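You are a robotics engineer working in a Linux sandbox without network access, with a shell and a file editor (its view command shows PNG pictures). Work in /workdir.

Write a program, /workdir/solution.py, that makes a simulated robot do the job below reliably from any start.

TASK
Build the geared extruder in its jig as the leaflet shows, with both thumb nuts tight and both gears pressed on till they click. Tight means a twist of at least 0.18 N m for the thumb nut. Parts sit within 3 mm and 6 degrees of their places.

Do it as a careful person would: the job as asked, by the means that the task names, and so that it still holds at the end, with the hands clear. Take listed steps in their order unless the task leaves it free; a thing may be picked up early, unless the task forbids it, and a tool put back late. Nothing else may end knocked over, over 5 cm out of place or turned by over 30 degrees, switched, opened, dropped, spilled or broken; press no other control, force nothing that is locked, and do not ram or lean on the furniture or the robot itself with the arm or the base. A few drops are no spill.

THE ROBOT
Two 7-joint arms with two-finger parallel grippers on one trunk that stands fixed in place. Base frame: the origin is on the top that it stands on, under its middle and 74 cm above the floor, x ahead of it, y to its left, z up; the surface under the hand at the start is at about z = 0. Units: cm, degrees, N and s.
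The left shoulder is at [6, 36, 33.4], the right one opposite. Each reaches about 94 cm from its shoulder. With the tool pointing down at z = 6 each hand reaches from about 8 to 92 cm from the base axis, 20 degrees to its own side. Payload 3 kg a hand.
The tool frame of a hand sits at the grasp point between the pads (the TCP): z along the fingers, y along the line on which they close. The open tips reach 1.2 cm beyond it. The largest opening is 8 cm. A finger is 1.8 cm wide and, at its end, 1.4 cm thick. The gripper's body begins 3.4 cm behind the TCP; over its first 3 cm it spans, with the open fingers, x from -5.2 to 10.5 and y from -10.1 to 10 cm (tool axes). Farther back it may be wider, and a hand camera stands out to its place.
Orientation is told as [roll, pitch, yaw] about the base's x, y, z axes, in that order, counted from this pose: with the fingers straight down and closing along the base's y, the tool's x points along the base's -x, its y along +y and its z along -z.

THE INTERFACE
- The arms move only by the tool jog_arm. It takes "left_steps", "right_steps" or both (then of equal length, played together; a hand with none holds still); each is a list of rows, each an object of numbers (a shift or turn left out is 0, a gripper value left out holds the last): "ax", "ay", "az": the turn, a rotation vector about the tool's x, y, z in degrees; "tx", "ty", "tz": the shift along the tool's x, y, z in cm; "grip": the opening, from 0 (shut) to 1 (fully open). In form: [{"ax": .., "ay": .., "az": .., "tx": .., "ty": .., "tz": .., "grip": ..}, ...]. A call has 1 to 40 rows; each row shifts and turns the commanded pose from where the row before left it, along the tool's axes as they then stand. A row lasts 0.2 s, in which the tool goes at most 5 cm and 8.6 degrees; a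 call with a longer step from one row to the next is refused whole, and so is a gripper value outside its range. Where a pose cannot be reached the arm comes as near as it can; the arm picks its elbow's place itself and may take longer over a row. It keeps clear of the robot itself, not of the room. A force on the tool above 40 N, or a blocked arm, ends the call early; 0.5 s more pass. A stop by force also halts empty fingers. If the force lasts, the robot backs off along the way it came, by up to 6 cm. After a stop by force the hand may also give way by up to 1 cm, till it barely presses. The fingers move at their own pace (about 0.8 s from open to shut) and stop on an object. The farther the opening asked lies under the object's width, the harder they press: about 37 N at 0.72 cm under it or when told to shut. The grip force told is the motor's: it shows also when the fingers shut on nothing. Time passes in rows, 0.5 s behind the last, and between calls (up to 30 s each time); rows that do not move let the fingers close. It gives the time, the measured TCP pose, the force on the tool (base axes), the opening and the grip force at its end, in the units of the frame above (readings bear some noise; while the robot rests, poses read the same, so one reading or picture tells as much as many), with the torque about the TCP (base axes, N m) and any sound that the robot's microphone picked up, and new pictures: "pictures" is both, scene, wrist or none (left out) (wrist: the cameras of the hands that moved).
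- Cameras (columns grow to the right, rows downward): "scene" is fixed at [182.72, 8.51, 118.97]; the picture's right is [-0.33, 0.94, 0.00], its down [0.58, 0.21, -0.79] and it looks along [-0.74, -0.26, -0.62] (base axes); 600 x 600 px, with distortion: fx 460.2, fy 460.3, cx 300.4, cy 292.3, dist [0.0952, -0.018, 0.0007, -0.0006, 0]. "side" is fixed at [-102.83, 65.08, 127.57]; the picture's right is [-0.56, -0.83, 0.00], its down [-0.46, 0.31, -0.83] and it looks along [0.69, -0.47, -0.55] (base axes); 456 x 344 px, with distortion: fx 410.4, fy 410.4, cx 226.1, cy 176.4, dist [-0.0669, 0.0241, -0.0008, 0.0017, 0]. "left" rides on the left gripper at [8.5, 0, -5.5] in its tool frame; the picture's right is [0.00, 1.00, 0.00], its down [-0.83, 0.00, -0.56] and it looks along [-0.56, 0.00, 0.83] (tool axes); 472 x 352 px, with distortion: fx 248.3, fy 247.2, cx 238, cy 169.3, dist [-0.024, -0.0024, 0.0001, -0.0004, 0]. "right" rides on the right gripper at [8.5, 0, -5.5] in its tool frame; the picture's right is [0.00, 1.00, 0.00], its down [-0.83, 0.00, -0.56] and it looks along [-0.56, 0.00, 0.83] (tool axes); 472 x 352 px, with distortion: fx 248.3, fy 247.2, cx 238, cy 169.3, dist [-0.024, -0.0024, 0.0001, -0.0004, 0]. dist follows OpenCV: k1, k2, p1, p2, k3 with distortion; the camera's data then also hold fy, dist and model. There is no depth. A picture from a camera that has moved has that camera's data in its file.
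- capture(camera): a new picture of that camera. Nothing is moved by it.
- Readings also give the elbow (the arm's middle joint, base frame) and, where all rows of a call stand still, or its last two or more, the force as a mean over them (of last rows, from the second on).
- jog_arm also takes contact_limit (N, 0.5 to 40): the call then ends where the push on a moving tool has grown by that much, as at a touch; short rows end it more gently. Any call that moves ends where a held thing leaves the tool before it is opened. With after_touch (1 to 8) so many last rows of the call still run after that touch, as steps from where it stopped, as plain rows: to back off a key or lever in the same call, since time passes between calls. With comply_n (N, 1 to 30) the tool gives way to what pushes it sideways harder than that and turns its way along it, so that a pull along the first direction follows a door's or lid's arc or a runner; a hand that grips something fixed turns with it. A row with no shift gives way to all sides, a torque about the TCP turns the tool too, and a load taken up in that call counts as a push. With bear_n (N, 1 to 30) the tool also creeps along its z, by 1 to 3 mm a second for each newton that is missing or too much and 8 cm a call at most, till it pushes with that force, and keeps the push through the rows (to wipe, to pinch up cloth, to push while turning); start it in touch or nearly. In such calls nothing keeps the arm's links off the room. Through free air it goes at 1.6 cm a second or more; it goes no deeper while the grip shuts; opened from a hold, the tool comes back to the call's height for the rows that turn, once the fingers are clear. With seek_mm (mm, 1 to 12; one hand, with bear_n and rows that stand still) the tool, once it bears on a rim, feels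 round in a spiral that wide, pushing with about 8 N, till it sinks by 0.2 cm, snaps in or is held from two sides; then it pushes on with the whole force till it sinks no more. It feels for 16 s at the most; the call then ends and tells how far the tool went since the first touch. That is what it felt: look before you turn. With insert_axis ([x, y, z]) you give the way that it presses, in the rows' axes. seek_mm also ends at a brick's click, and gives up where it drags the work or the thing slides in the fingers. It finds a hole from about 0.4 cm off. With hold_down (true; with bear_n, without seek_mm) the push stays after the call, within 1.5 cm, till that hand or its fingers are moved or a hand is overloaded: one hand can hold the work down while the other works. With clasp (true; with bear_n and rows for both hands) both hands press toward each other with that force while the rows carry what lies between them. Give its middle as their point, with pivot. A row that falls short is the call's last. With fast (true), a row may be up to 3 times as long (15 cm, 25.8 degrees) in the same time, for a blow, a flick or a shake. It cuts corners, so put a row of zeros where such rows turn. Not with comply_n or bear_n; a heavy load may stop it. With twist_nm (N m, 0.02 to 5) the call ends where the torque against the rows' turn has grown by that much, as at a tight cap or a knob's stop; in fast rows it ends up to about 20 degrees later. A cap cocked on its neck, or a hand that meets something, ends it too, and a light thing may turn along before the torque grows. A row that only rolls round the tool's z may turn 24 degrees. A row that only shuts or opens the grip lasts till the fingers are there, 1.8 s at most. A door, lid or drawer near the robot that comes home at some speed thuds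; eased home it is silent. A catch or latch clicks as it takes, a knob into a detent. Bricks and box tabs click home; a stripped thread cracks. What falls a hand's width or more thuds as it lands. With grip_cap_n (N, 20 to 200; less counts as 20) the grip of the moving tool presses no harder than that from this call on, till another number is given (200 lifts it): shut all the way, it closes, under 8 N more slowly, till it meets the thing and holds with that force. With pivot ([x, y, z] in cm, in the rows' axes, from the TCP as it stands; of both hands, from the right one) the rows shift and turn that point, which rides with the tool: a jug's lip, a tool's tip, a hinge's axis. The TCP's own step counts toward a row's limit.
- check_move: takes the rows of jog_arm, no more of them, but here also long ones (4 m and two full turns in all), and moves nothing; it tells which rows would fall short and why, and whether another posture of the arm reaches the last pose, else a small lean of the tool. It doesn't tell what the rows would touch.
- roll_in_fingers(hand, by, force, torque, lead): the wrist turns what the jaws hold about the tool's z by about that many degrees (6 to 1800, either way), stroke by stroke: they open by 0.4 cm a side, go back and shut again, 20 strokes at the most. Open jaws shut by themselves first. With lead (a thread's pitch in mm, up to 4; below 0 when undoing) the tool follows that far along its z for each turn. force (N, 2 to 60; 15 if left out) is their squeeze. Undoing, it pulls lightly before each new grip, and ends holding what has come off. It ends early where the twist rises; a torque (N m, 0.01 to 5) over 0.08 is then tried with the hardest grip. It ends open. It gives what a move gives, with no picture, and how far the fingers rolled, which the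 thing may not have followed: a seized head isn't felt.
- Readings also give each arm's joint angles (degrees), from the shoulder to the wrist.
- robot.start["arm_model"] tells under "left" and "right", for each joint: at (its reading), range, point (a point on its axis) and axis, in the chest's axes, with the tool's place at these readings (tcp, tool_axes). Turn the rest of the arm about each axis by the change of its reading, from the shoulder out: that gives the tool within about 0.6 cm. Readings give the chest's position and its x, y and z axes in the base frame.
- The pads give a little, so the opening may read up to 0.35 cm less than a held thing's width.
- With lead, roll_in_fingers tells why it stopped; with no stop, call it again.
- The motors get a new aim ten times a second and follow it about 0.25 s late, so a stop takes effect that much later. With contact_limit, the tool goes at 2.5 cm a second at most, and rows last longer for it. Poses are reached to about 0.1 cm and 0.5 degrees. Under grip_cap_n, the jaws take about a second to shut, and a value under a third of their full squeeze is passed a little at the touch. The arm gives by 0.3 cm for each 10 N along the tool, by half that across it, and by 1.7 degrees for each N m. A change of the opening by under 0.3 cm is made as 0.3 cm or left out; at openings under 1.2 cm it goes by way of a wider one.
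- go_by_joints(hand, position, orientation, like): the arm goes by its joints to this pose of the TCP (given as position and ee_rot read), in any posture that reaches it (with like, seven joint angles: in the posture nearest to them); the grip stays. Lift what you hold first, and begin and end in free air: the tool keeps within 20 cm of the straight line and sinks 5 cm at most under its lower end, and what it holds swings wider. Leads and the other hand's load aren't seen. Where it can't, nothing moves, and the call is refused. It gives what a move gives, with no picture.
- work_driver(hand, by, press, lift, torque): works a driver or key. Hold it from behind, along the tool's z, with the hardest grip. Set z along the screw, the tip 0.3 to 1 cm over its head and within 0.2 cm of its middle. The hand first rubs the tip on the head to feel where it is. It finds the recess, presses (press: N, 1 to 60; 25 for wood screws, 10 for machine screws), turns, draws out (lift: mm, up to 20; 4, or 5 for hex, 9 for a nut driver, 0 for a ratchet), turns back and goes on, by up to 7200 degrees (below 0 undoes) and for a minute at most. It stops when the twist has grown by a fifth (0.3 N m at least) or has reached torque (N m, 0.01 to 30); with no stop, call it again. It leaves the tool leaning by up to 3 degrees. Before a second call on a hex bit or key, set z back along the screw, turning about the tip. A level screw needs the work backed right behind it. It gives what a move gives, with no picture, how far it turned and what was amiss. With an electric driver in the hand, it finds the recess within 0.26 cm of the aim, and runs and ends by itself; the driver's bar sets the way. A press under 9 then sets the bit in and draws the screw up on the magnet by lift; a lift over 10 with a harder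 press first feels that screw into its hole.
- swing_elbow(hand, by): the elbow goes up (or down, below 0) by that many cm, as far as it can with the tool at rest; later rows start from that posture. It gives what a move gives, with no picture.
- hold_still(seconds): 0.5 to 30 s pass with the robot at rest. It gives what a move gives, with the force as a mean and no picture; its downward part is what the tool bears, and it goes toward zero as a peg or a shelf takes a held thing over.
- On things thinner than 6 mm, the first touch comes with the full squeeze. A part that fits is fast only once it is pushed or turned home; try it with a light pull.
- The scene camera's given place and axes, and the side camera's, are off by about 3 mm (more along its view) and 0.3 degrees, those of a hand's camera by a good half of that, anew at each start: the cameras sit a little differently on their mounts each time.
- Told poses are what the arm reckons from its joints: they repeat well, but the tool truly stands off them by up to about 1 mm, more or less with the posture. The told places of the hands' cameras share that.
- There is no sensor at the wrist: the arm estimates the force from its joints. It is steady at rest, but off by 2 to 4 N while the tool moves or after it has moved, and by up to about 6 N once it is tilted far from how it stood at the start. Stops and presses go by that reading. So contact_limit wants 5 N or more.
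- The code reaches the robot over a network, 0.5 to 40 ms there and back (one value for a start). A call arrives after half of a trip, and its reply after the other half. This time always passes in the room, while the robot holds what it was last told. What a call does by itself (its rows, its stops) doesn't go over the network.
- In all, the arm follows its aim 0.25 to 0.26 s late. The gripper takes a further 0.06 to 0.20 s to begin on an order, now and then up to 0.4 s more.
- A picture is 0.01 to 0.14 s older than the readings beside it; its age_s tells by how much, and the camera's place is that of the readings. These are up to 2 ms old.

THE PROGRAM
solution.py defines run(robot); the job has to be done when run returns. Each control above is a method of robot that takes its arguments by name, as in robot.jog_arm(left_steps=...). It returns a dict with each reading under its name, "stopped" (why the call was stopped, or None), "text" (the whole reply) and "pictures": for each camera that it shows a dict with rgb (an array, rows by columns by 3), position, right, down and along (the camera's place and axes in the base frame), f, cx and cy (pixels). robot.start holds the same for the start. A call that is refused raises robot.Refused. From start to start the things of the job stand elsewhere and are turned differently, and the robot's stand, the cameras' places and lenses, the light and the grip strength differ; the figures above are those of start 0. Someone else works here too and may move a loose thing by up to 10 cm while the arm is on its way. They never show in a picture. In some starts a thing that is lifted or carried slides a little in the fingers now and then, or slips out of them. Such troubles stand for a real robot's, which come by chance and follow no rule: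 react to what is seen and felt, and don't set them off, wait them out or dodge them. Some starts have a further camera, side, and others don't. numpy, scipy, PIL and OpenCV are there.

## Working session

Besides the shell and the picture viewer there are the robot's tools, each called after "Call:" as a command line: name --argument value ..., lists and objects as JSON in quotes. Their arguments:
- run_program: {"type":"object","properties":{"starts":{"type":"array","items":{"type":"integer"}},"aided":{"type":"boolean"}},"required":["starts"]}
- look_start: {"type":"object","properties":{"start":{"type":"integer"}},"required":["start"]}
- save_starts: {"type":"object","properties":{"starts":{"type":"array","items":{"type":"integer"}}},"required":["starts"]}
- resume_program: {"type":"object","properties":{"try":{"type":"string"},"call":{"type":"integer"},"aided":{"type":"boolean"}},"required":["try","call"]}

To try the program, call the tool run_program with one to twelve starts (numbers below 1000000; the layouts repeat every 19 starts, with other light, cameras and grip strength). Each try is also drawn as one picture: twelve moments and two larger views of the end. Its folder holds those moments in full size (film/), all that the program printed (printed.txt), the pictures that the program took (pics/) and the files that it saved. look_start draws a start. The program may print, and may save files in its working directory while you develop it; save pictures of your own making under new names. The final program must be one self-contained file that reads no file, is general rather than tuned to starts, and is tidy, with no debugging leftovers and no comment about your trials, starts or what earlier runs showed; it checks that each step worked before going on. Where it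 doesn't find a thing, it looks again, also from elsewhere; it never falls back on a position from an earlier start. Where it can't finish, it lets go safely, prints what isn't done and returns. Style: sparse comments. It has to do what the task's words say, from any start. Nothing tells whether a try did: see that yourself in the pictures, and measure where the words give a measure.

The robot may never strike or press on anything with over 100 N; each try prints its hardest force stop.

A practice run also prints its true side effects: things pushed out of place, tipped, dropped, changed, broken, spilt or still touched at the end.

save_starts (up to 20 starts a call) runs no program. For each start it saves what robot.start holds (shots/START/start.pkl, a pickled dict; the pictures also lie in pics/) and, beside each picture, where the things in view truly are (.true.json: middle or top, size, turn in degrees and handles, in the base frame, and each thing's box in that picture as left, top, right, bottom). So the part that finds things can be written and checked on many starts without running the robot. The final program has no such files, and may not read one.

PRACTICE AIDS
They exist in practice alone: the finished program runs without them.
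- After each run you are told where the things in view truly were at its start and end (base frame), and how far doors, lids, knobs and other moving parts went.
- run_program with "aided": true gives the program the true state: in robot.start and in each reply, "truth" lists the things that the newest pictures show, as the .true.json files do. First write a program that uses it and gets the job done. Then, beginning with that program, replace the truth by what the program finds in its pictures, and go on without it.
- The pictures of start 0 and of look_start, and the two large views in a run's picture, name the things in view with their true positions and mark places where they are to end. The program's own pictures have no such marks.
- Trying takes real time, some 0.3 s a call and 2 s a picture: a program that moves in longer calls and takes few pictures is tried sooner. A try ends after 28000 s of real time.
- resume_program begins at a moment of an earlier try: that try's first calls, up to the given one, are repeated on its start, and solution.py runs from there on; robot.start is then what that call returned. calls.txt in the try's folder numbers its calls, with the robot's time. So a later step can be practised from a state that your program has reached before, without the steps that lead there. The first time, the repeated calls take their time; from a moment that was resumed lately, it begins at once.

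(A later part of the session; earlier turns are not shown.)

```bash
cd /workdir && ls . dev runs | head -150 && wc -l dev/p*.py
```

```text
.:
dev
pics
runs
shots
solution.py
start0

dev:
dbg.py
e6_nuts.txt
ed.py
exall.py
fitshape.py
hooks.py
l.py
lib0.py
m.py
mk.py
mont.py
off.py
p1_geom.py
p2_kit.py
p3_vision.py
p4_world.py
p5_arm.py
p6_plan.py
p7_job.py
spall.py
stats.py
t1.py
t2.py
t3.py
t4.py
tv.py
util.py

runs:
002_start0
003_start0
004_start0
005_start11
005_start13
005_start15
005_start16
005_start3
005_start4
005_start5
005_start7
005_start8
005_start9
006_start0
007_start0
008_start0
009_start0
009_start1
009_start2
010_start0
010_start1
010_start10
010_start2
010_start6
011_start0
012_start0
013_start0
014_start0
015_start0
016_start0
017_start0
018_start0
019_start0
020_start0
021_start0
022_start0
023_start0
024_start0
024_start1
024_start2
024_start6
026_start11
026_start13
026_start3
026_start4
026_start5
026_start7
026_start8
026_start9
027_start7
028_start11
029_start11
030_start20
030_start21
030_start22
030_start24
030_start25
030_start29
030_start31
030_start33
030_start34
030_start35
030_start36
030_start37
  196 dev/p1_geom.py
  231 dev/p2_kit.py
  309 dev/p3_vision.py
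  192 dev/p4_world.py
  192 dev/p5_arm.py
   72 dev/p6_plan.py
  551 dev/p7_job.py
 1743 total
```

```bash
cd /workdir && cat dev/p7_job.py | head -480
```

```text
# ---------------------------------------------------------------- the job

# seat: the part's place in the kit's axes; on: the step whose part it goes onto; entry: how high over the seat it
# meets that; short: how high over the seat the fingers let go; width, yaws, tips: how they may hold it;
# press: the point on the part, the opening and the force with which the finger tips press it home.
Step = namedtuple("Step", "name kind seat on entry short width yaws tips press")
FIRM, LIGHT = 30, 12
STEPS = {step.name: step for step in (
    Step("motor", MOTOR, (MOTOR_X, 0, 0.5), None, 1.7, 0,
         4.2, (0, 180), [(0, 0, 2.2)], None),
    Step("shaft bearing", BEARING, (SHAFT_X, 0, DECK), None, 0.4, 0.1,
         2.4, (0,), [(0, 0, 0.4)], ((0, 0, 0.8), 1.2, FIRM)),
    Step("drive shaft", SHAFT, (SHAFT_X, 0, DECK), "shaft bearing", 0.8, 0,
         0.8, (0,), [(0, 0, 2.75)], None),
    Step("idler arm", IDLER, (*PIVOT, DECK), None, 1.5, 0.15,
         1.4, (90, -90), [(0, -0.35, 0.2)], ((0, 0.1, 0.8), 1.2, LIGHT)),
    Step("idler bearing", BEARING, (*np.add(PIVOT, IDLER_PIN), DECK + 0.8), "idler arm", 1.0, 0.42,
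         2.4, (0,), [(0, 0, 0.3)], ((0, 0, 0.8), 1.2, FIRM)),
    Step("spring", SPRING, (-5.6, 2.0, DECK + 0.6), None, 1.05, 0.58,
         2.2, (-90,), [(0, 0.2, -0.05)], None),
    Step("filament guide", GUIDE, (*SOCKET, DECK), None, 0.5, 0.1,
         1.4, (-90, 90), [(0, -0.25, 1.5)], None),
    Step("cover plate", COVER, (0, 0, POST_TOP), None, 2.7, 0,
         4.4, (0, 180), [(0.6, 0, -0.3), (0.6, 0, 0.15)], ((0.6, 0, 0.6), 2.5, LIGHT)),
    Step("first thumb nut", NUT, (STUDS_X[0], 0, COVER_TOP), None, 0.65, 0,
         2.6, (55,), [(0, 0, 0.3)], None),
    Step("second thumb nut", NUT, (STUDS_X[1], 0, COVER_TOP), None, 0.65, 0,
         2.6, (55,), [(0, 0, 0.3)], None),
    Step("small gear", PINION, (MOTOR_X, 0, 5.1), "motor", 1.8, 0.2,
         1.5, (0,), [(0, 0, 1.15)], ((0, 0, 2.1), 0, FIRM)),
    Step("large gear", WHEEL, (SHAFT_X, 0, 5.1), "drive shaft", 2.0, 0.2,
         2.4, (0,), [(0, 0, 1.15)], ((0, 0, 2.1), 1.2, FIRM)),
)}
# The leaflet's order. A step that is named again is looked over again, since later work can shift its part.
ORDER = ("motor", "shaft bearing", "drive shaft", "idler arm", "idler bearing", "idler arm", "spring",
         "filament guide", "cover plate", "first thumb nut", "second thumb nut", "filament guide",
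         "small gear", "large gear", "filament guide")
SNUG, TIGHT = 0.25, 0.4  # N m
STROKE, LEAD = 116, 0.1


def grasps_for(step):
    return np.array([pose(np.add(tips, EZ * 1.2), tool_axes(yaw)) for tips in step.tips for yaw in step.yaws])


def sticks(step):
    """Whether the part, once started, would take the kit along if it were lifted."""
    return step.kind in (BEARING, NUT, PINION, WHEEL)


def misfit(part, goal):
    """How far the part is from the goal: sideways, in height and in degrees, other than as it is free to turn."""
    point = np.zeros(3) if part.kind is IDLER else part.shape.middle()
    away = apply(part.T, point) - apply(goal, point)
    angle = part.kind.tilt(part.T, goal)
    if part.kind in (MOTOR, GUIDE, COVER):
        angle = min(norm(rotvec(inv(goal) @ part.T @ S)) for S in part.kind.alike)
    return norm(away[:2]), away[2], angle


class Builder:
    def __init__(self, robot):
        self.robot = robot
        self.arms = Arm(robot, "left"), Arm(robot, "right")
        self.world = None
        self.built, self.shunned = {}, []

    # ---- getting about

    def go(self, poses):
        reply = self.arm.follow(poses)
        if reply["stopped"] or self.arm.off(poses[-1]) > 1.5:
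            raise Mishap(f"the arm did not get there ({reply['stopped']})")
        self.arm.raise_elbow()

    def travel(self, goal):
        """Goes up, across and down, high enough to clear any loose part wherever it has been put."""
        arm, start = self.arm, self.arm.T
        relief = self.world.relief(arm.load) if self.world else Relief([])
        loose = [p for p in self.world.loose() if p is not arm.load] if self.world else []
        floor = max([apply(p.T, p.shape.corners)[:, 2].max() for p in loose if p.kind is not SHAFT], default=0)
        cargo = apply(arm.held, arm.load.shape.wire) if arm.load else EZ[None] * 1.2
        stride = 2.5 if arm.load else 4.0
        for height in np.arange(min(start[2, 3], goal[2, 3]), 50):
            high = [shifted(T, EZ * max(0, height - T[2, 3])) for T in (start, goal)]
            way = np.array(arm.way(*high, 0.8))
            lowest = apply_each(way, cargo)
            if max(arm.lifts(relief, way, 0, round(arm.gap, 1))[-1].max(), relief.lifts(lowest)[-1].max(),
                   floor - lowest[..., 2].min()) < -1:
                break
        corners = [start] + high + [goal]
        legs = [arm.way(a, b, stride) for a, b in zip(corners, corners[1:]) if not np.allclose(a, b)]
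        self.go(sum(legs, []) or [goal])

    def use(self, arm):
        if arm is not self.arm:
            self.travel(self.arm.home)
            self.arm = arm
        if not arm.calibrated:
            self.calibrate([])

    def look_from(self, tool):
        self.travel(tool)
        return self.arm.look()

    # ---- looking

    def calibrate(self, views):
        """Finds how the camera sits on the hand, from views all round the frame."""
        arm, frame = self.arm, self.world.frame
        views = list(views)
        for yaw, pitch in ((0, 25), (0, 0), (-90, 0), (-175, 0)):
            R = tool_axes(yaw * arm.sign, pitch)
            views.append(self.look_from(camera_pose(frame.middle() - 17 * R @ GAZE, R)))
        T, arm.mount = calibrate(views, frame.T, arm.mount)
        self.world.move_kit(T)
        arm.calibrated = True

    def wide_view(self, x, y):
        """A view from high over this point, or from as near to there as the arm gets."""
        options = list(product(range(-20, 21), (20, 10, 0)))
        tools = np.array([camera_pose((x + ahead, y, 29), tool_axes(0, pitch)) for ahead, pitch in options])
        costs = self.arm.strain(tools) + [abs(ahead) + 0.25 * (20 - pitch) for ahead, pitch in options]
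        return self.look_from(tools[costs.argmin()])

    def survey_views(self, aside=0.0):
        x, y, _ = apply(self.world.board.T, (0, -6, 0))
        return [self.wide_view(x + ahead, y + aside) for ahead in (-32, -14, 4, 21)]

    def find_kit(self):
        for arm in self.arms:
            arm.rise(max(0, arm.home[2, 3] - arm.T[2, 3]), 3.5)
        self.arms[1].move(self.arms[1].home)
        for x, y in ((40, 0), (50, 12), (30, 12), (45, -12)):
            overview = self.look_from(camera_pose((x, y, 42), tool_axes(0, 20)))
            score, T = find_frame(overview)
            if score > 0.3:
                break
        else:
            raise Mishap("the frame is not to be seen")
        world = self.world = World(T)
        self.calibrate([overview])
        world.board.T = world.frame.T
        views = self.survey_views()
        world.fit_furniture([overview] + views)
        for kind in WANTED:
            score, T = world.spot(kind, views)
            if score > 1.4 * kind.sure:
                world.parts.append(Body(kind, T))

    def viewpoints(self, arm, part):
        """The tool's poses from which the arm can see the part closely, with a cost for each."""
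        place, near = part.middle(), 13.5 + 0.6 * part.shape.radius()
        outward = unit(np.cross(place - arm.shoulder, EZ))
        tools, costs = [], []
        for yaw, lean, farther in product(range(0, 360, 20), (-20, 0, 15, 30), (0, 3, 7)):
            R = rot(outward * lean) @ tool_axes(yaw)
            eye = place - (near + farther) * R @ GAZE
            tools.append(camera_pose(eye, R))
            costs.append(0.015 * abs(lean) + 0.2 * farther + 2 * ramp(angle_between(R @ GAZE, -EZ), 40, 70)
                         + 4 * self.world.hidden_share(part, eye))
        tools = np.array(tools)
        clear = arm.lifts(self.world.relief(), tools, 0, OPEN)[-1] < -1
        return tools, np.where(clear, costs + arm.strain(tools), np.inf)

    def close_views(self, part):
        tools, costs = self.viewpoints(self.arm, part)
        if np.isfinite(costs).sum() < 4:
            self.use(self.arms[self.arm is self.arms[0]])
            tools, costs = self.viewpoints(self.arm, part)
        views = []
        for _ in range(2 * np.isfinite(costs).any()):
            best = np.argmin(costs + np.abs(self.arm.twist(tools) - self.arm.twist(self.arm.T)) / 150)
            try:
                views.append(self.look_from(tools[best]))
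            except Mishap as mishap:
                print(f"Looking at the {part.kind.name}: {mishap}")
            costs = costs + 4 * ramp(norm(tools[:, :3, :3] @ GAZE - tools[best, :3, :3] @ GAZE), 0.7, 0)
        return views

    def study(self, part):
        """Takes a close look at a part; tells whether it is there, and forgets it if not."""
        world, views = self.world, self.close_views(part)
        if norm(part.middle() - world.frame.middle()) < 9:
            world.follow_frame(views)
        score, T = world.examine(part, views)
        if score > 1.2 * part.kind.sure:
            part.T = T
        else:
            world.parts.remove(part)
        return part in world.parts

    def search(self, kind, near=None):
        """Looks for a part round where it was last, and then all over the table."""
        def around():
            return [self.wide_view(max(near[0] - 6, 14), max(near[1], -6) + aside) for aside in (-5, 5)]

        looks = [partial(self.survey_views, aside) for aside in (7, -5, 20)]
        for look in looks if near is None else [around] + looks:
            views, dismissed = look(), []
            for _ in range(3):
                score, T = self.world.spot(kind, views, dismissed, fallen=True)
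                if score < 0.8 * kind.sure:
                    break
                part = Body(kind, T)
                self.world.parts.append(part)
                if self.study(part):
                    return part
                dismissed.append(part.middle())
        raise Mishap("it is not to be seen")

    # ---- planning

    def seat_of(self, step):
        frame = self.world.frame.T
        T = frame @ pose(step.seat)
        if step.on:
            place = apply(self.built[step.on].T, np.subtract(step.seat, STEPS[step.on].seat) + EZ * step.entry)
            T = shifted(T, (place - T[:3, 3]) * (1, 1, 0))
        if step.kind is WHEEL:  # its teeth go between those of the small gear
            phase = wrap(yaw_of(inv(frame) @ self.built["small gear"].T), PINION.period)
            T = T @ pose(yaw=-phase * WHEEL.period / PINION.period)
        return T @ pose(yaw=-1.0 * (step.kind is IDLER))

    def entered(self, part, step):
        aside, proud, angle = misfit(part, self.seat_of(step))
        return aside < 0.6 and -0.6 < proud < step.entry + 0.25 and angle < 45

    def free_places(self, part):
        """A few clear patches of the board on which to set a part down, the best first."""
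        relief, radius = self.world.relief(part), part.shape.radius()
        places = apply(self.world.board.T, lattice((25, 10, 0), 1) + (0, -3, 0))
        around = places[:, None] + lattice((11, 11, 0), 0.5)
        heights, away = relief.maps[3][tuple(relief.cell(around).T)].T - BOARD, norm(around - places[:, None])
        room, headroom = (np.where(blocked, away, 11).min(1) for blocked in (np.abs(heights) > 0.2, heights > 4.5))
        merit, found = room.clip(0, radius + 4) + 0.25 * headroom - 0.03 * norm(places - part.middle()), []
        for _ in range(3):
            found.append(places[merit.argmax()])
            merit = merit - 9 * (norm(places - found[-1]) < 9)
        return found

    def plan_direct(self, part, step, relief):
        """The best way to take the part as the step needs it held."""
        grasps, plans = grasps_for(step), []
        for arm in self.arms:
            costs = arm.strain(self.seat_of(step) @ grasps) + 0.3 * np.arange(len(grasps)) + self.bother(arm)
            plans.append(plan_pick(part, grasps, [step.width] * len(grasps), costs, arm, relief, self.shunned))
        return min(plans, key=lambda plan: plan.cost)

    def bother(self, arm):
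        return 0.6 * (arm is not self.arm) + 0.3 * (not arm.calibrated)

    def plan(self, part, step):
        """How to take the part, the grasp, and where to set it down first if it cannot be taken as the step needs."""
        relief, kind, stages = self.world.relief(part), part.kind, []

        def cheapest(body):
            plan = self.plan_direct(body, step, relief)
            options = [(plan, grasps_for(step)[plan.index or 0], None)]
            for arm, costs, goals in stages:
                plan = plan_pick(body, *grasps_of(kind)[:2], costs, arm, relief, self.shunned)
                options.append((plan, grasps_of(kind)[0][plan.index or 0], goals[plan.index or 0]))
            return min(options, key=lambda option: option[0].cost)

        def worth(T):
            uneven = relief.lifts(apply(T, kind.shape.wire))[2] > 0.15
            return 99 if uneven else min(cheapest(Body(kind, T))[0].cost, 99)

        best = cheapest(part)
        for rests, enough in ((kind.rests[:1], 2.5), (kind.rests, 13)):
            if best[0].cost > enough:
                goals = np.array([World.resting(kind, place, S[:3, :3] @ R, BOARD)
                                  for place in self.free_places(part) for R in rests for S in spins(12)])
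                costs = np.array([worth(T) for T in goals]) + 0.6 * enough + np.linspace(0, 0.6, len(goals))
                stages += [(arm, *plan_rests(kind, goals, costs + self.bother(arm), arm, relief)) for arm in self.arms]
                best = cheapest(part)
        return best

    # ---- handling

    def take(self, part, plan, grasp):
        arm, pick = self.arm, plan.pick
        up = unit(EZ - pick[:3, 1] * pick[2, 1])
        clear = np.max((apply(part.T, part.shape.corners) - pick[:3, 3]) @ up) + 1.5
        self.travel(shifted(pick, up * (clear + 1.5)))
        score, T = self.world.track(part, [arm.look()], 0.4, 1.0)
        if score < part.kind.sure:
            raise Mishap("it is no longer where it was")
        pick, part.T = T @ inv(part.T) @ pick, T @ plan.relabel
        arm.grip(plan.gap)
        if arm.settle(shifted(pick, up * clear)):
            arm.settle(pick)
        if arm.off(pick) > 0.4:
            raise Mishap("the fingers met something beside it")
        before = arm.T
        arm.grip(0, grip_cap_n=200)
        if not -0.45 < arm.gap - plan.width < 0.25 + 0.08 * plan.width or arm.gap < 0.15:
            raise Mishap("the fingers did not close on it")
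        arm.load, arm.width, part.seat, part.worked = part, min(arm.gap, plan.width), None, 0
        arm.held = shifted(inv(grasp), apply(inv(before), pick[:3, 3]) * (1, 0, 1))
        arm.move(shifted(arm.T, up * 3), 0.6)
        self.check_load(arm.look())

    def check_load(self, view):
        """Sees how the part now lies in the fingers."""
        arm, part = self.arm, self.arm.load
        sights, axes = self.world.sights([view], part.kind, part.middle(), part), arm.T[:3, :3]
        T = refine(sights, part.T, spread=(0.03, 0.03, 0.003, 0.05, 0.1, 0.2), axes=axes, reaches=(4, 3, 2, 2, 1.5))
        _, slid = climb(sights, T, [axes[:, 1]], [axes[:, 2]], (10, 5, 2))
        slid = refine(sights, slid, spread=(0.02, 0.03, 0.3, 0.1, 5, 0.2), axes=axes)
        if match(sights, slid)[0] > match(sights, T)[0] + 0.05:
            T = slid
        arm.held, part.T = inv(arm.T) @ T, T

    def let_go(self, wider=0.4):
        arm = self.arm
        arm.load = None
        arm.grip(arm.gap + wider)
        arm.rise(3.5)
        arm.grip(OPEN)

    def set_down(self, goal):
        arm = self.arm
        self.travel(shifted(goal @ inv(arm.held), EZ * 2))
        self.check_load(arm.look())
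        tool = goal @ inv(arm.held)
        arm.settle(shifted(tool, EZ * 0.6))
        arm.feel(shifted(tool, -EZ * 0.3), 0.1)
        self.let_go(1.0)

    def hover(self, step):
        """Holds the part over its seat and looks; gives the tool's pose with which it would be seated."""
        arm, world = self.arm, self.world
        self.travel(shifted(self.seat_of(step) @ inv(arm.held), EZ * (step.entry + 2)))
        view = arm.look()
        self.check_load(view)
        world.follow_frame([view])
        return self.seat_of(step) @ inv(arm.held)

    def caught(self):
        """Whether the held part is stopped on both sides, and so has gone onto its pin or stud."""
        arm, here, stops = self.arm, self.arm.T, []
        for side in (1, -1):
            if arm.feel(here @ pose(EY * 0.55 * side), 0.05):
                stops.append(arm.T)
        arm.feel(blend(*stops, 0.5) if len(stops) == 2 else here, 0.1)
        return len(stops) == 2

    def insert(self, step):
        """Lowers the held part to its seat, and feels for the way in if it does not go straight in."""
        arm = self.arm
        deep = step.short + np.clip(0.45 * (step.entry - step.short), 0.17, 0.4)
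        widths = {NUT: (2,), SPRING: ()}.get(step.kind, (3, 4))
        for attempt in range(3):
            tool, found = self.hover(step), False
            if arm.settle(shifted(tool, EZ * (step.entry + 0.35))):
                arm.feel(shifted(arm.T, EZ * (tool[2, 3] + (step.short or -0.2) - arm.T[2, 3])), 0.12)
            for width in widths:
                if deep < arm.T[2, 3] - tool[2, 3] < step.entry + 0.4:
                    found = arm.jog([{}] * 3, bear_n=9, seek_mm=width)["stopped"]
                    if not found:
                        arm.jog([{}] * 5, bear_n=1)
                        break
            away = arm.T[:3, 3] - tool[:3, 3]
            if norm(away[:2]) < 0.6 and away[2] > -0.4:
                if away[2] < deep + 0.03 or (found and step.kind is NUT) or (sticks(step) and self.caught()):
                    return
                if step.kind is SPRING and attempt and away[2] < step.entry + 0.25:
                    return
            arm.rise(step.entry + 2 - away[2])
        raise Mishap("it does not go in")

    def fetch(self, part, step):
        """Puts the part in, or else down in a way in which it can be taken better."""
        plan, grasp, rest = self.plan(part, step)
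        if np.isinf(plan.cost):
            raise Mishap("the fingers cannot get at it")
        if plan.arm is not self.arm:
            self.use(plan.arm)
            return
        self.shunned.append(plan.pick)
        self.take(part, plan, grasp)
        self.shunned.pop()
        if rest is not None:
            self.set_down(rest)
            return
        self.insert(step)
        if step.kind is NUT:
            self.arm.jog([{"az": STROKE / 14}] * 14, bear_n=5)
        self.let_go(0.7 if step.kind is NUT else 0.4)

    # ---- finishing

    def reach_down(self, tool, gap, clear):
        """Comes down to a pose from this far above it, with the fingers at this opening."""
        arm = self.arm
        self.travel(shifted(tool, EZ * (clear + 1.5)))
        arm.grip(gap)
        if arm.settle(shifted(tool, EZ * clear)):
            arm.settle(tool)
        if arm.off(tool) > 0.5:
            raise Mishap("the fingers met something on their way down")

    def press(self, part, step, proud):
        arm, (point, gap, force) = self.arm, step.press
        self.reach_down(self.seat_of(step) @ pose(np.add(point, EZ * (1.5 + max(proud, 0))), DOWN), gap, 0)
        arm.clicked = False
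        for push in (*range(LIGHT, force + 1, 9), 1):
            arm.jog([{}] * 9, bear_n=push)
        arm.rise(3)
        arm.grip(OPEN)
        if part.kind in (PINION, WHEEL) and not (arm.clicked or part.worked):
            print(f"{step.name}: no click was heard")
        part.worked += 1

    def tighten(self, part, step, proud):
        """Runs the nut down stroke by stroke, till it withstands a twist well over the one asked for."""
        arm, seat = self.arm, self.seat_of(step) @ pose(np.add(step.tips[0], EZ * 1.2), DOWN)
        self.reach_down(shifted(seat, EZ * max(proud, 0)), 3.3, 1.6)
        snug = False
        for _ in range(32):
            away = apply(inv(arm.T), seat[:3, 3] + EZ * max(proud, 0.05))
            back = (yaw_of(arm.T @ inv(seat)) - STROKE / 2) / 6
            arm.jog([{"grip": 3.3 / OPEN}, dict(zip(ROW, away.tolist()))] + [{"az": back}] * 6 + [{}, {"grip": 0}],
                    grip_cap_n=200 if snug else 20)
            if abs(arm.gap - step.width) > 0.5:
                raise Mishap("it is not between the fingers")
            rows, twist = (40, TIGHT) if snug else (6, SNUG)
            resisted = "torque" in str(arm.jog([{"az": STROKE / rows}] * rows, twist_nm=twist)["stopped"])
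            if snug and resisted:
                part.worked += 1
                break
            snug = resisted
            proud -= LEAD * (STROKE / 2 - yaw_of(arm.T @ inv(seat))) / 360
        self.let_go(0.9)

    def square_idler(self):
        """Swings the idler arm clear of the spring's place, by closing the fingers loosely round its paddle."""
        idler = self.world.frame.T @ pose((*PIVOT, DECK), yaw=-2.4)
        self.reach_down(idler @ pose((-0.06, 5.95, 2.5), tool_axes(-90)), 4.0, 1.2)
        self.arm.jog([{"grip": gap / OPEN} for gap in np.linspace(3.5, 1.45, 6).tolist()] + [{}])
        self.let_go(1.0)

    def centre_spring(self, part, step):
        """Slides a spring that leans on one end into its channel, by closing the fingers loosely round it."""
        self.square_idler()
        tool = shifted(self.seat_of(step) @ grasps_for(step)[0], EZ * (step.short + 0.12))
        aside = float(np.clip(apply(inv(tool), part.middle())[1], -0.3, 0.3))
        self.reach_down(tool @ pose(EY * aside), 3.6, 1.7)
        self.arm.jog([{"ty": -aside / 4, "grip": gap / OPEN} for gap in (3.1, 2.7, 2.3, 1.9)] + [{}])
        self.let_go(0.7)
        part.worked += 1

    def right_guide(self):
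        """Pushes the filament guide upright by its fitting, which stands out from under the cover."""
        tool = self.world.frame.T @ pose((SOCKET[0] + 0.25, SOCKET[1] + 1.6 - OPEN / 2, DECK + 1.95), DOWN)
        self.reach_down(tool @ pose(EY * 0.55), OPEN, 3.5)
        self.arm.feel(tool, 0.05)
        self.arm.feel(tool @ pose(EY * 0.35), 0.1)
        self.arm.rise(5)

    def advance(self, part, step):
        """Brings the part, as just seen, one move nearer to being built in; tells whether it already is."""
        _, proud, angle = misfit(part, self.seat_of(step))
        inside = self.entered(part, step) and angle < 15
        seated = inside and proud < 0.25 and angle < 10
        stuck = inside and sticks(step) and (proud < step.entry - 0.12 or step.kind is NUT)
        due = inside and part.worked < (1 if seated else 2 + stuck)
        if inside and step.kind is IDLER and not -4.5 < yaw_of(inv(self.world.frame.T) @ part.T) < 0.6:
            self.square_idler()
        elif due and step.kind is NUT:
            self.tighten(part, step, proud)
        elif due and step.press and (sticks(step) or proud > 0.18):
            self.press(part, step, proud)
        elif seated:
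            return True
        elif stuck:
            raise Mishap("it sticks short of its seat")
        elif step.kind is SPRING and self.entered(part, step) and part.worked < 2:
```

```bash
cd /workdir && sed -n 480,560p dev/p7_job.py && cat dev/p6_plan.py dev/p5_arm.py
```

```text
        elif step.kind is SPRING and self.entered(part, step) and part.worked < 2:
            self.centre_spring(part, step)
        elif step.kind is GUIDE and "cover plate" in self.built:
            self.right_guide()
        else:
            self.fetch(part, step)
        return False

    # ---- the whole

    def locate(self, part, step):
        """Looks closely at the part, or at any that the step can use; searches if it is not there."""
        if part not in self.world.parts:
            seat = self.seat_of(step)[:3, 3]
            part = min(self.world.loose(step.kind), key=lambda p: norm(p.middle() - seat), default=None)
        if part is None:
            return self.search(step.kind)
        if not self.entered(part, step):
            self.use(self.plan(part, step)[0].arm or self.arm)
        return part if self.study(part) else self.search(step.kind, part.middle())

    def recover(self):
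        """Puts down what the hand still holds, and gets the hand clear."""
        arm, part = self.arm, self.arm.load
        if part:
            try:
                arm.rise(3)
                self.set_down(World.resting(part.kind, self.free_places(part)[0], part.T[:3, :3], BOARD))
                return
            except (Mishap, self.robot.Refused) as mishap:
                print(f"{part.kind.name}: {mishap}")
        self.let_go(0.6)
        arm.untangle()

    def withdraw(self):
        for _ in range(3):
            try:
                if self.arm.load or self.arm.gap < OPEN - 0.5:
                    self.recover()
                return self.travel(self.arm.home)
            except (Mishap, self.robot.Refused) as mishap:
                print(f"Withdrawing: {mishap}")

    def build(self, step):
        part, mishaps, self.shunned = self.built.pop(step.name, None), 0, []
        for _ in range(20):
            try:
                part = self.locate(part, step)
                if self.advance(part, step):
                    part.seat = inv(self.world.frame.T) @ part.T
                    self.built[step.name] = part
                    return
            except (Mishap, self.robot.Refused) as mishap:
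                print(f"{step.name}: {mishap}")
                self.recover()
                mishaps += 1
                if mishaps > 7:
                    break
        raise Mishap(f"the {step.name} could not be built in")


def run(robot):
    builder = Builder(robot)
    try:
        builder.find_kit()
        for name in ORDER:
            builder.build(STEPS[name])
    except (Mishap, robot.Refused) as mishap:
        print(f"Stopped: {mishap}.")
    builder.withdraw()
    missing = [name for name in STEPS if name not in builder.built]
    print(f"Not done: {', '.join(missing)}." if missing else "The extruder is built.")
# ---------------------------------------------------------------- grasps

Plan = namedtuple("Plan", "cost arm index width gap pick relabel")
ROLLS = (0, -12, 12)  # the jaws square up a part that they meet this much askew


@lru_cache(None)
def grasps_of(kind):
    """The tool's poses in the part's axes, with the width and the cost of each."""
    found = []
    for middle, closing, width, half, cost in kind.grips:
        face = middle + lattice((1, 1, 1), 1 / 3) * half
        hand = np.r_[finger_points(width + 0.3, width + 0.3), PALM[PALM[:, 2] > -5]]
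        options = []
        for side, angle in product((1, -1), range(0, 360, 15)):
            R = rot(closing * angle) @ np.c_[np.cross(EZ, closing * side), closing * side, -EZ]
            for beyond, aside in product((-0.2, 0, 0.2, 0.4, 0.6, 0.85), (0, 0.3, -0.3, 0.6, -0.6)):
                G = pose(middle + R @ [aside, 0, beyond - 1.2], R)
                x, _, z = apply(inv(G), face).T
                covered = ramp(np.maximum(abs(x), abs(z - 0.35)), 0.95, 0.6).mean()
                if covered > 0.15 and kind.shape.distance(apply(G, hand)).min() > 0.05:
                    options.append((G, covered, cost + 0.5 * abs(aside)))
        most = max(covered for _, covered, _ in options)
        found += [(G, width, extra + 0.8 * (most / covered - 1)) for G, covered, extra in options]
    return [np.array(column) for column in zip(*found)]


def lean_of(tools):
    return np.degrees(np.arccos(np.clip(-tools[..., 2, 2], -1, 1)))


def crowding(lifts):
    """A cost for a hand that comes near things, infinite where it would touch them."""
    return np.where(lifts[1] < 0, np.array([1, 0.5, 1, 0.6, 0.3]) @ ramp(lifts, -0.12, 0.2), np.inf)


def plan_pick(part, grasps, widths, costs, arm, relief, shunned):
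    """The cheapest of these grasps by which the arm can take the part, other than as it failed before."""
    starts = np.array([part.T @ S for S in part.kind.alike])
    rolls = np.array([pose(EZ * 0.7, rot(EX * a)) @ pose(-EZ * 0.7) for a in ROLLS])
    picks = ((starts @ grasps[:, None])[:, :, None] @ rolls).reshape(len(grasps), -1, 4, 4)
    bounds = costs[:, None] + arm.strain(picks) + np.tile(np.abs(ROLLS) / 8, len(starts))
    bounds += np.where(lean_of(picks) < 62, 0.02 * lean_of(picks), np.inf)
    for T in shunned:
        bounds += 1.0 * (np.abs(picks - T)[..., :3, :3].max((-1, -2)) < 0.4)
    best = Plan(np.inf, *[None] * 6)
    for i in np.argsort(bounds.min(1)):
        for slack, extra in ((1.4, 0), (0.7, 0.5)):
            hopeful = np.flatnonzero(bounds[i] + extra < best.cost)
            if len(hopeful):
                gap = min(widths[i] + slack, OPEN)
                totals = bounds[i, hopeful] + extra + crowding(arm.lifts(relief, picks[i, hopeful], widths[i], gap))
                if totals.min() < best.cost:
                    j = hopeful[totals.argmin()]
                    S = part.kind.alike[j // len(ROLLS)]
                    best = Plan(totals.min(), arm, i, widths[i], gap, picks[i, j], S)
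    return best


def plan_rests(kind, goals, worth, arm, relief):
    """For each grasp, the cost of setting the part down in the best of these poses, and that pose."""
    grasps, widths, costs = grasps_of(kind)
    puts = goals @ grasps[:, None]
    totals = worth + arm.strain(puts) + np.where(lean_of(puts) < 62, 0.01 * lean_of(puts), np.inf)
    for i in np.flatnonzero(np.isfinite(totals).any(1)):
        few = np.argsort(totals[i])[:4]
        checked = totals[i, few] + crowding(arm.lifts(relief, puts[i, few], widths[i], widths[i] + 1))
        totals[i] = np.inf
        totals[i, few] = checked
    return costs + totals.min(1), goals[totals.argmin(1)]


# ---------------------------------------------------------------- the arms

CAMERA = np.array([8.5, 0, -5.5])
GAZE = np.array([-0.56, 0, 0.83])
ROW = ("tx", "ty", "tz", "ax", "ay", "az")
UPPER_ARM, FOREARM = 32.7, 39.3
OPEN = 8.0
TOUCH = 6.0


class Mishap(Exception):
    """Something did not work, and can be tried again."""


def tool_axes(yaw, pitch=0.0):
    return rot(EZ * yaw) @ rot(EY * pitch) @ DOWN


def camera_pose(place, R):
    return pose(np.asarray(place, float) - R @ CAMERA, R)


def surface(x0, x1, y0, y1, z0, z1, step):
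    """Points on the sides of a box in the tool's axes, and on its face toward the finger tips."""
    x, y, z = np.meshgrid(*(np.linspace(a, b, 2 + int((b - a) / step)) for a, b in ((x0, x1), (y0, y1), (z0, z1))))
    return np.stack([x, y, z], -1)[(x == x0) | (x == x1) | (y == y0) | (y == y1) | (z == z1)]


PALM = np.concatenate([surface(-2, 2, -10.2, 10.2, -3.6, -3.4, 0.9), surface(-3, 3, -10.3, 10.3, -9, -5, 2),
                       surface(-5.2, -2.9, -2, 2, -6, -4.3, 0.9), surface(7.2, 10.7, -2, 2, -8, -4.7, 0.9),
                       surface(-6, 7, -6, 6, -20, -10, 3)])


@lru_cache(None)
def finger_points(width, gap):
    """Points on the room that the fingers take between these openings."""
    x, share, z = surface(-1, 1, 0, 2, -2.7, 1.2, 0.36).T
    back = ramp(z, 1.2, -2.2)
    y = width / 2 + share / 2 * ((gap - width) / 2 + 1.45 + 1.2 * back)
    half = np.c_[x * (0.87 + 0.18 * back), y, z]
    return np.r_[half, half * [1, -1, 1]]


def eased(n):
    """Shares of a way for about n rows that start and end gently."""
    rows = np.arange(int(np.ceil(n)) + 3 if n > 1 else 1 + int(3 * n))
    speed = np.minimum(np.minimum(rows + 1, rows[::-1] + 0.5), 3)
    return np.cumsum(speed) / speed.sum()


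class Arm:
    def __init__(self, robot, side):
        self.robot, self.side = robot, side
        self.sign = 1 if side == "left" else -1
        self.shoulder = np.array([6, 36 * self.sign, 33.4])
        self.home = pose((50, 44 * self.sign, 34), DOWN)
        self.calibrated, self.woods = False, []
        self.load = self.held = self.width = None  # the part in the fingers, its pose in the tool's axes, its width
        self.clicked = False
        self.read(robot.start)
        self.posture = self.joints
        self.mount = inv(self.T) @ camera_of(robot.start["pictures"][side])

    def read(self, reply):
        position, angles, self.gap = (reply[f"{self.side}_{k}"] for k in ("position", "ee_rot", "finger_gap"))
        self.T = pose(position, Rotation.from_euler("xyz", angles, degrees=True).as_matrix() @ DOWN)
        self.force, self.torque = (np.array(reply[f"{self.side}_{k}"]) for k in ("ft_force", "wrist_torque"))
        self.elbow, self.joints = reply[f"{self.side}_elbow"], reply[f"{self.side}_joint angles"]
        self.clicked |= any(sound in str(reply.get("heard")) for sound in ("snap", "click"))
        if self.load:
            self.load.T = self.T @ self.held
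            if self.gap < max(self.width - 0.45, 0.1):
                self.load = None
                raise Mishap("it slipped out of the fingers")
        return reply

    def _wrist(self, tools):
        """The wrist's middle, and the direction from it to the hand's axis."""
        along = tools[..., :3, 2]
        out = tools[..., :3, 3] - 20.7 * along - self.shoulder
        across = unit(out - along * np.sum(out * along, -1)[..., None])
        return self.shoulder + out - 8.8 * across, across

    def twist(self, tools):
        """The last joint's angle from the middle of its range."""
        x, y = (np.sum(self._wrist(tools)[1] * tools[..., :3, i], -1) for i in (0, 1))
        return wrap(np.degrees(np.arctan2(-y, -x)) + 45 * self.sign)

    def bend(self, tools):
        """How far the hand is bent inward and sideways from the forearm's line, with the elbow up."""
        out = self._wrist(tools)[0] - self.shoulder
        stretch, ahead = norm(out), unit(out * (1, 1, 0))
        corner = np.arccos(np.clip((stretch ** 2 + FOREARM ** 2 - UPPER_ARM ** 2) / (2 * stretch * FOREARM), -1, 1))
        forearm = np.degrees(np.arccos(-out[..., 2] / stretch) - corner) - 12
        along = tools[..., :3, 2]
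        hand = np.degrees(np.arctan2(np.sum(along * ahead, -1), -along[..., 2]))
        return forearm - hand, np.degrees(np.arcsin(np.abs(np.cross(ahead, along)[..., 2]).clip(0, 1)))

    def strain(self, tools):
        """A cost that grows toward the limits of the arm, and is infinite beyond them."""
        stretch, twist = norm(self._wrist(tools)[0] - self.shoulder), np.abs(self.twist(tools))
        inward, sideways = self.bend(tools)
        crossing = norm((tools[..., :3, 3] - self.shoulder * (1, -1, 1))[..., :2])
        cost = (ramp(stretch, 68, 71) + 4 * ramp(stretch, 71, 71.8) + ramp(twist, 120, 150) + twist / 500
                + 1.5 * ramp(inward, 10, -15) + 2 * ramp(crossing, 34, 26))
        steady = (inward > -15) & (sideways < np.maximum(1.5, 1.3 * (inward - 5)))
        apart = (crossing > 22) & (tools[..., 1, 3] * self.sign > -24)
        return np.where((stretch < 71.8) & (stretch > 24) & (twist < 150) & steady & apart, cost, np.inf)

    def wrist_points(self, tools):
        wrist, across = self._wrist(tools)
        axis = np.cross(tools[:, :3, 2], across)
        grid = product(np.arange(-6, 12.1, 2), np.arange(-5, 5.1, 2))
        return np.stack([wrist + a * axis + b * across - 5.5 * EZ for a, b in grid], 1)

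    def lifts(self, relief, tools, width, gap):
        """For each margin, how far the hand has to be raised from each pose to be clear."""
        bulk = np.concatenate([apply_each(tools, PALM), self.wrist_points(tools)], 1)
        return np.maximum(relief.lifts(apply_each(tools, finger_points(width, gap))), relief.lifts(bulk)[[3, 3, 3, 4, 4]])

    def way(self, start, end, stride=3.5):
        """Poses along a way that curves round the shoulder, on which the hand turns as its last joint allows."""
        ends = []
        for T in (start, end):
            x, y, z = T[:3, 3] - self.shoulder
            bearing = np.degrees(np.arctan2(y, x))
            R = rot(-EZ * bearing) @ T[:3, :3]
            lean, about = swing(-EZ, R[:, 2]), self.twist(T) - 45 * self.sign
            ends.append(np.r_[np.hypot(x, y), z, bearing, about + wrap(yaw_of(lean.T @ R @ DOWN) - about), rotvec(lean)])
        change, most = ends[1] - ends[0], np.abs(ends).max(0)
        sweep = np.radians(abs(change[2]))
        length = norm(np.r_[change[:2], most[0] * sweep])
        angle = abs(change[2] + change[3]) + norm(change[4:]) + norm(most[4:]) * sweep
        return [pose(self.shoulder, yaw=bearing) @ pose((out, 0, z), rot(lean) @ tool_axes(yaw))
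                for out, z, bearing, yaw, *lean in ends[0] + eased(max(length / stride, angle / 8))[:, None] * change]

    def raise_elbow(self):
        """Puts the elbow up again if it has wandered to a side."""
        out = unit(self._wrist(self.T)[0] - self.shoulder)
        aside = np.cross(out, self.elbow - self.shoulder)
        if angle_between(np.cross(out, EZ), aside) > 22 and norm(aside) > 4:
            self.read(self.robot.swing_elbow(hand=self.side, by=30))

    def untangle(self):
        """Goes back to the usual posture if the wrist has flipped over."""
        if abs(self.joints[4]) > 90:
            self.rise(max(0, 34 - self.T[2, 3]), 3)
            self.read(self.robot.go_by_joints(hand=self.side, position=self.home[:3, 3].tolist(),
                                              orientation=[0, 0, 0], like=self.posture))

    def jog(self, rows, **options):
        return self.read(self.robot.jog_arm(**{f"{self.side}_steps": rows}, **options))

    def follow(self, poses, **options):
        steps = [inv(a) @ b for a, b in zip([self.T] + poses, poses)]
        rows = [dict(zip(ROW, np.r_[step[:3, 3], rotvec(step)].tolist())) for step in steps]
        for first in range(0, len(rows), 40):
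            reply = self.jog(rows[first:first + 40], **options)
            if reply["stopped"]:
                break
        return reply

    def move(self, T, stride=3.5, **options):
        return self.follow(self.way(self.T, T, stride), **options)

    def feel(self, T, stride=0.4):
        """Moves slowly; tells whether it touched something on the way."""
        return bool(self.move(T, stride, contact_limit=TOUCH)["stopped"])

    def off(self, T):
        return norm(self.T[:3, 3] - T[:3, 3]) + 0.03 * norm(rotvec(inv(self.T) @ T))

    def settle(self, T):
        """Goes slowly to a pose, in a second go if the first falls short; tells whether nothing was in the way."""
        return not any(self.off(T) > 0.14 and self.feel(T) for _ in range(2))

    def rise(self, by, stride=0.6):
        goal = shifted(self.T, EZ * by)
        if all(self.move(goal, stride)["stopped"] for _ in range(3)):
            raise Mishap("the hand cannot be raised")

    def grip(self, gap, **options):
        return self.jog([{"grip": float(np.clip(gap / OPEN, 0, 1))}, {}], **options)

    def look(self):
        picture = self.jog([{}], pictures="wrist")["pictures"][self.side]
        wood = wood_colour(picture["rgb"])
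        if wood is not None:
            self.woods.append(wood)
        return View(picture, self.T, self.gap, self.mount, np.median(self.woods, 0) if self.woods else WOOD)
```

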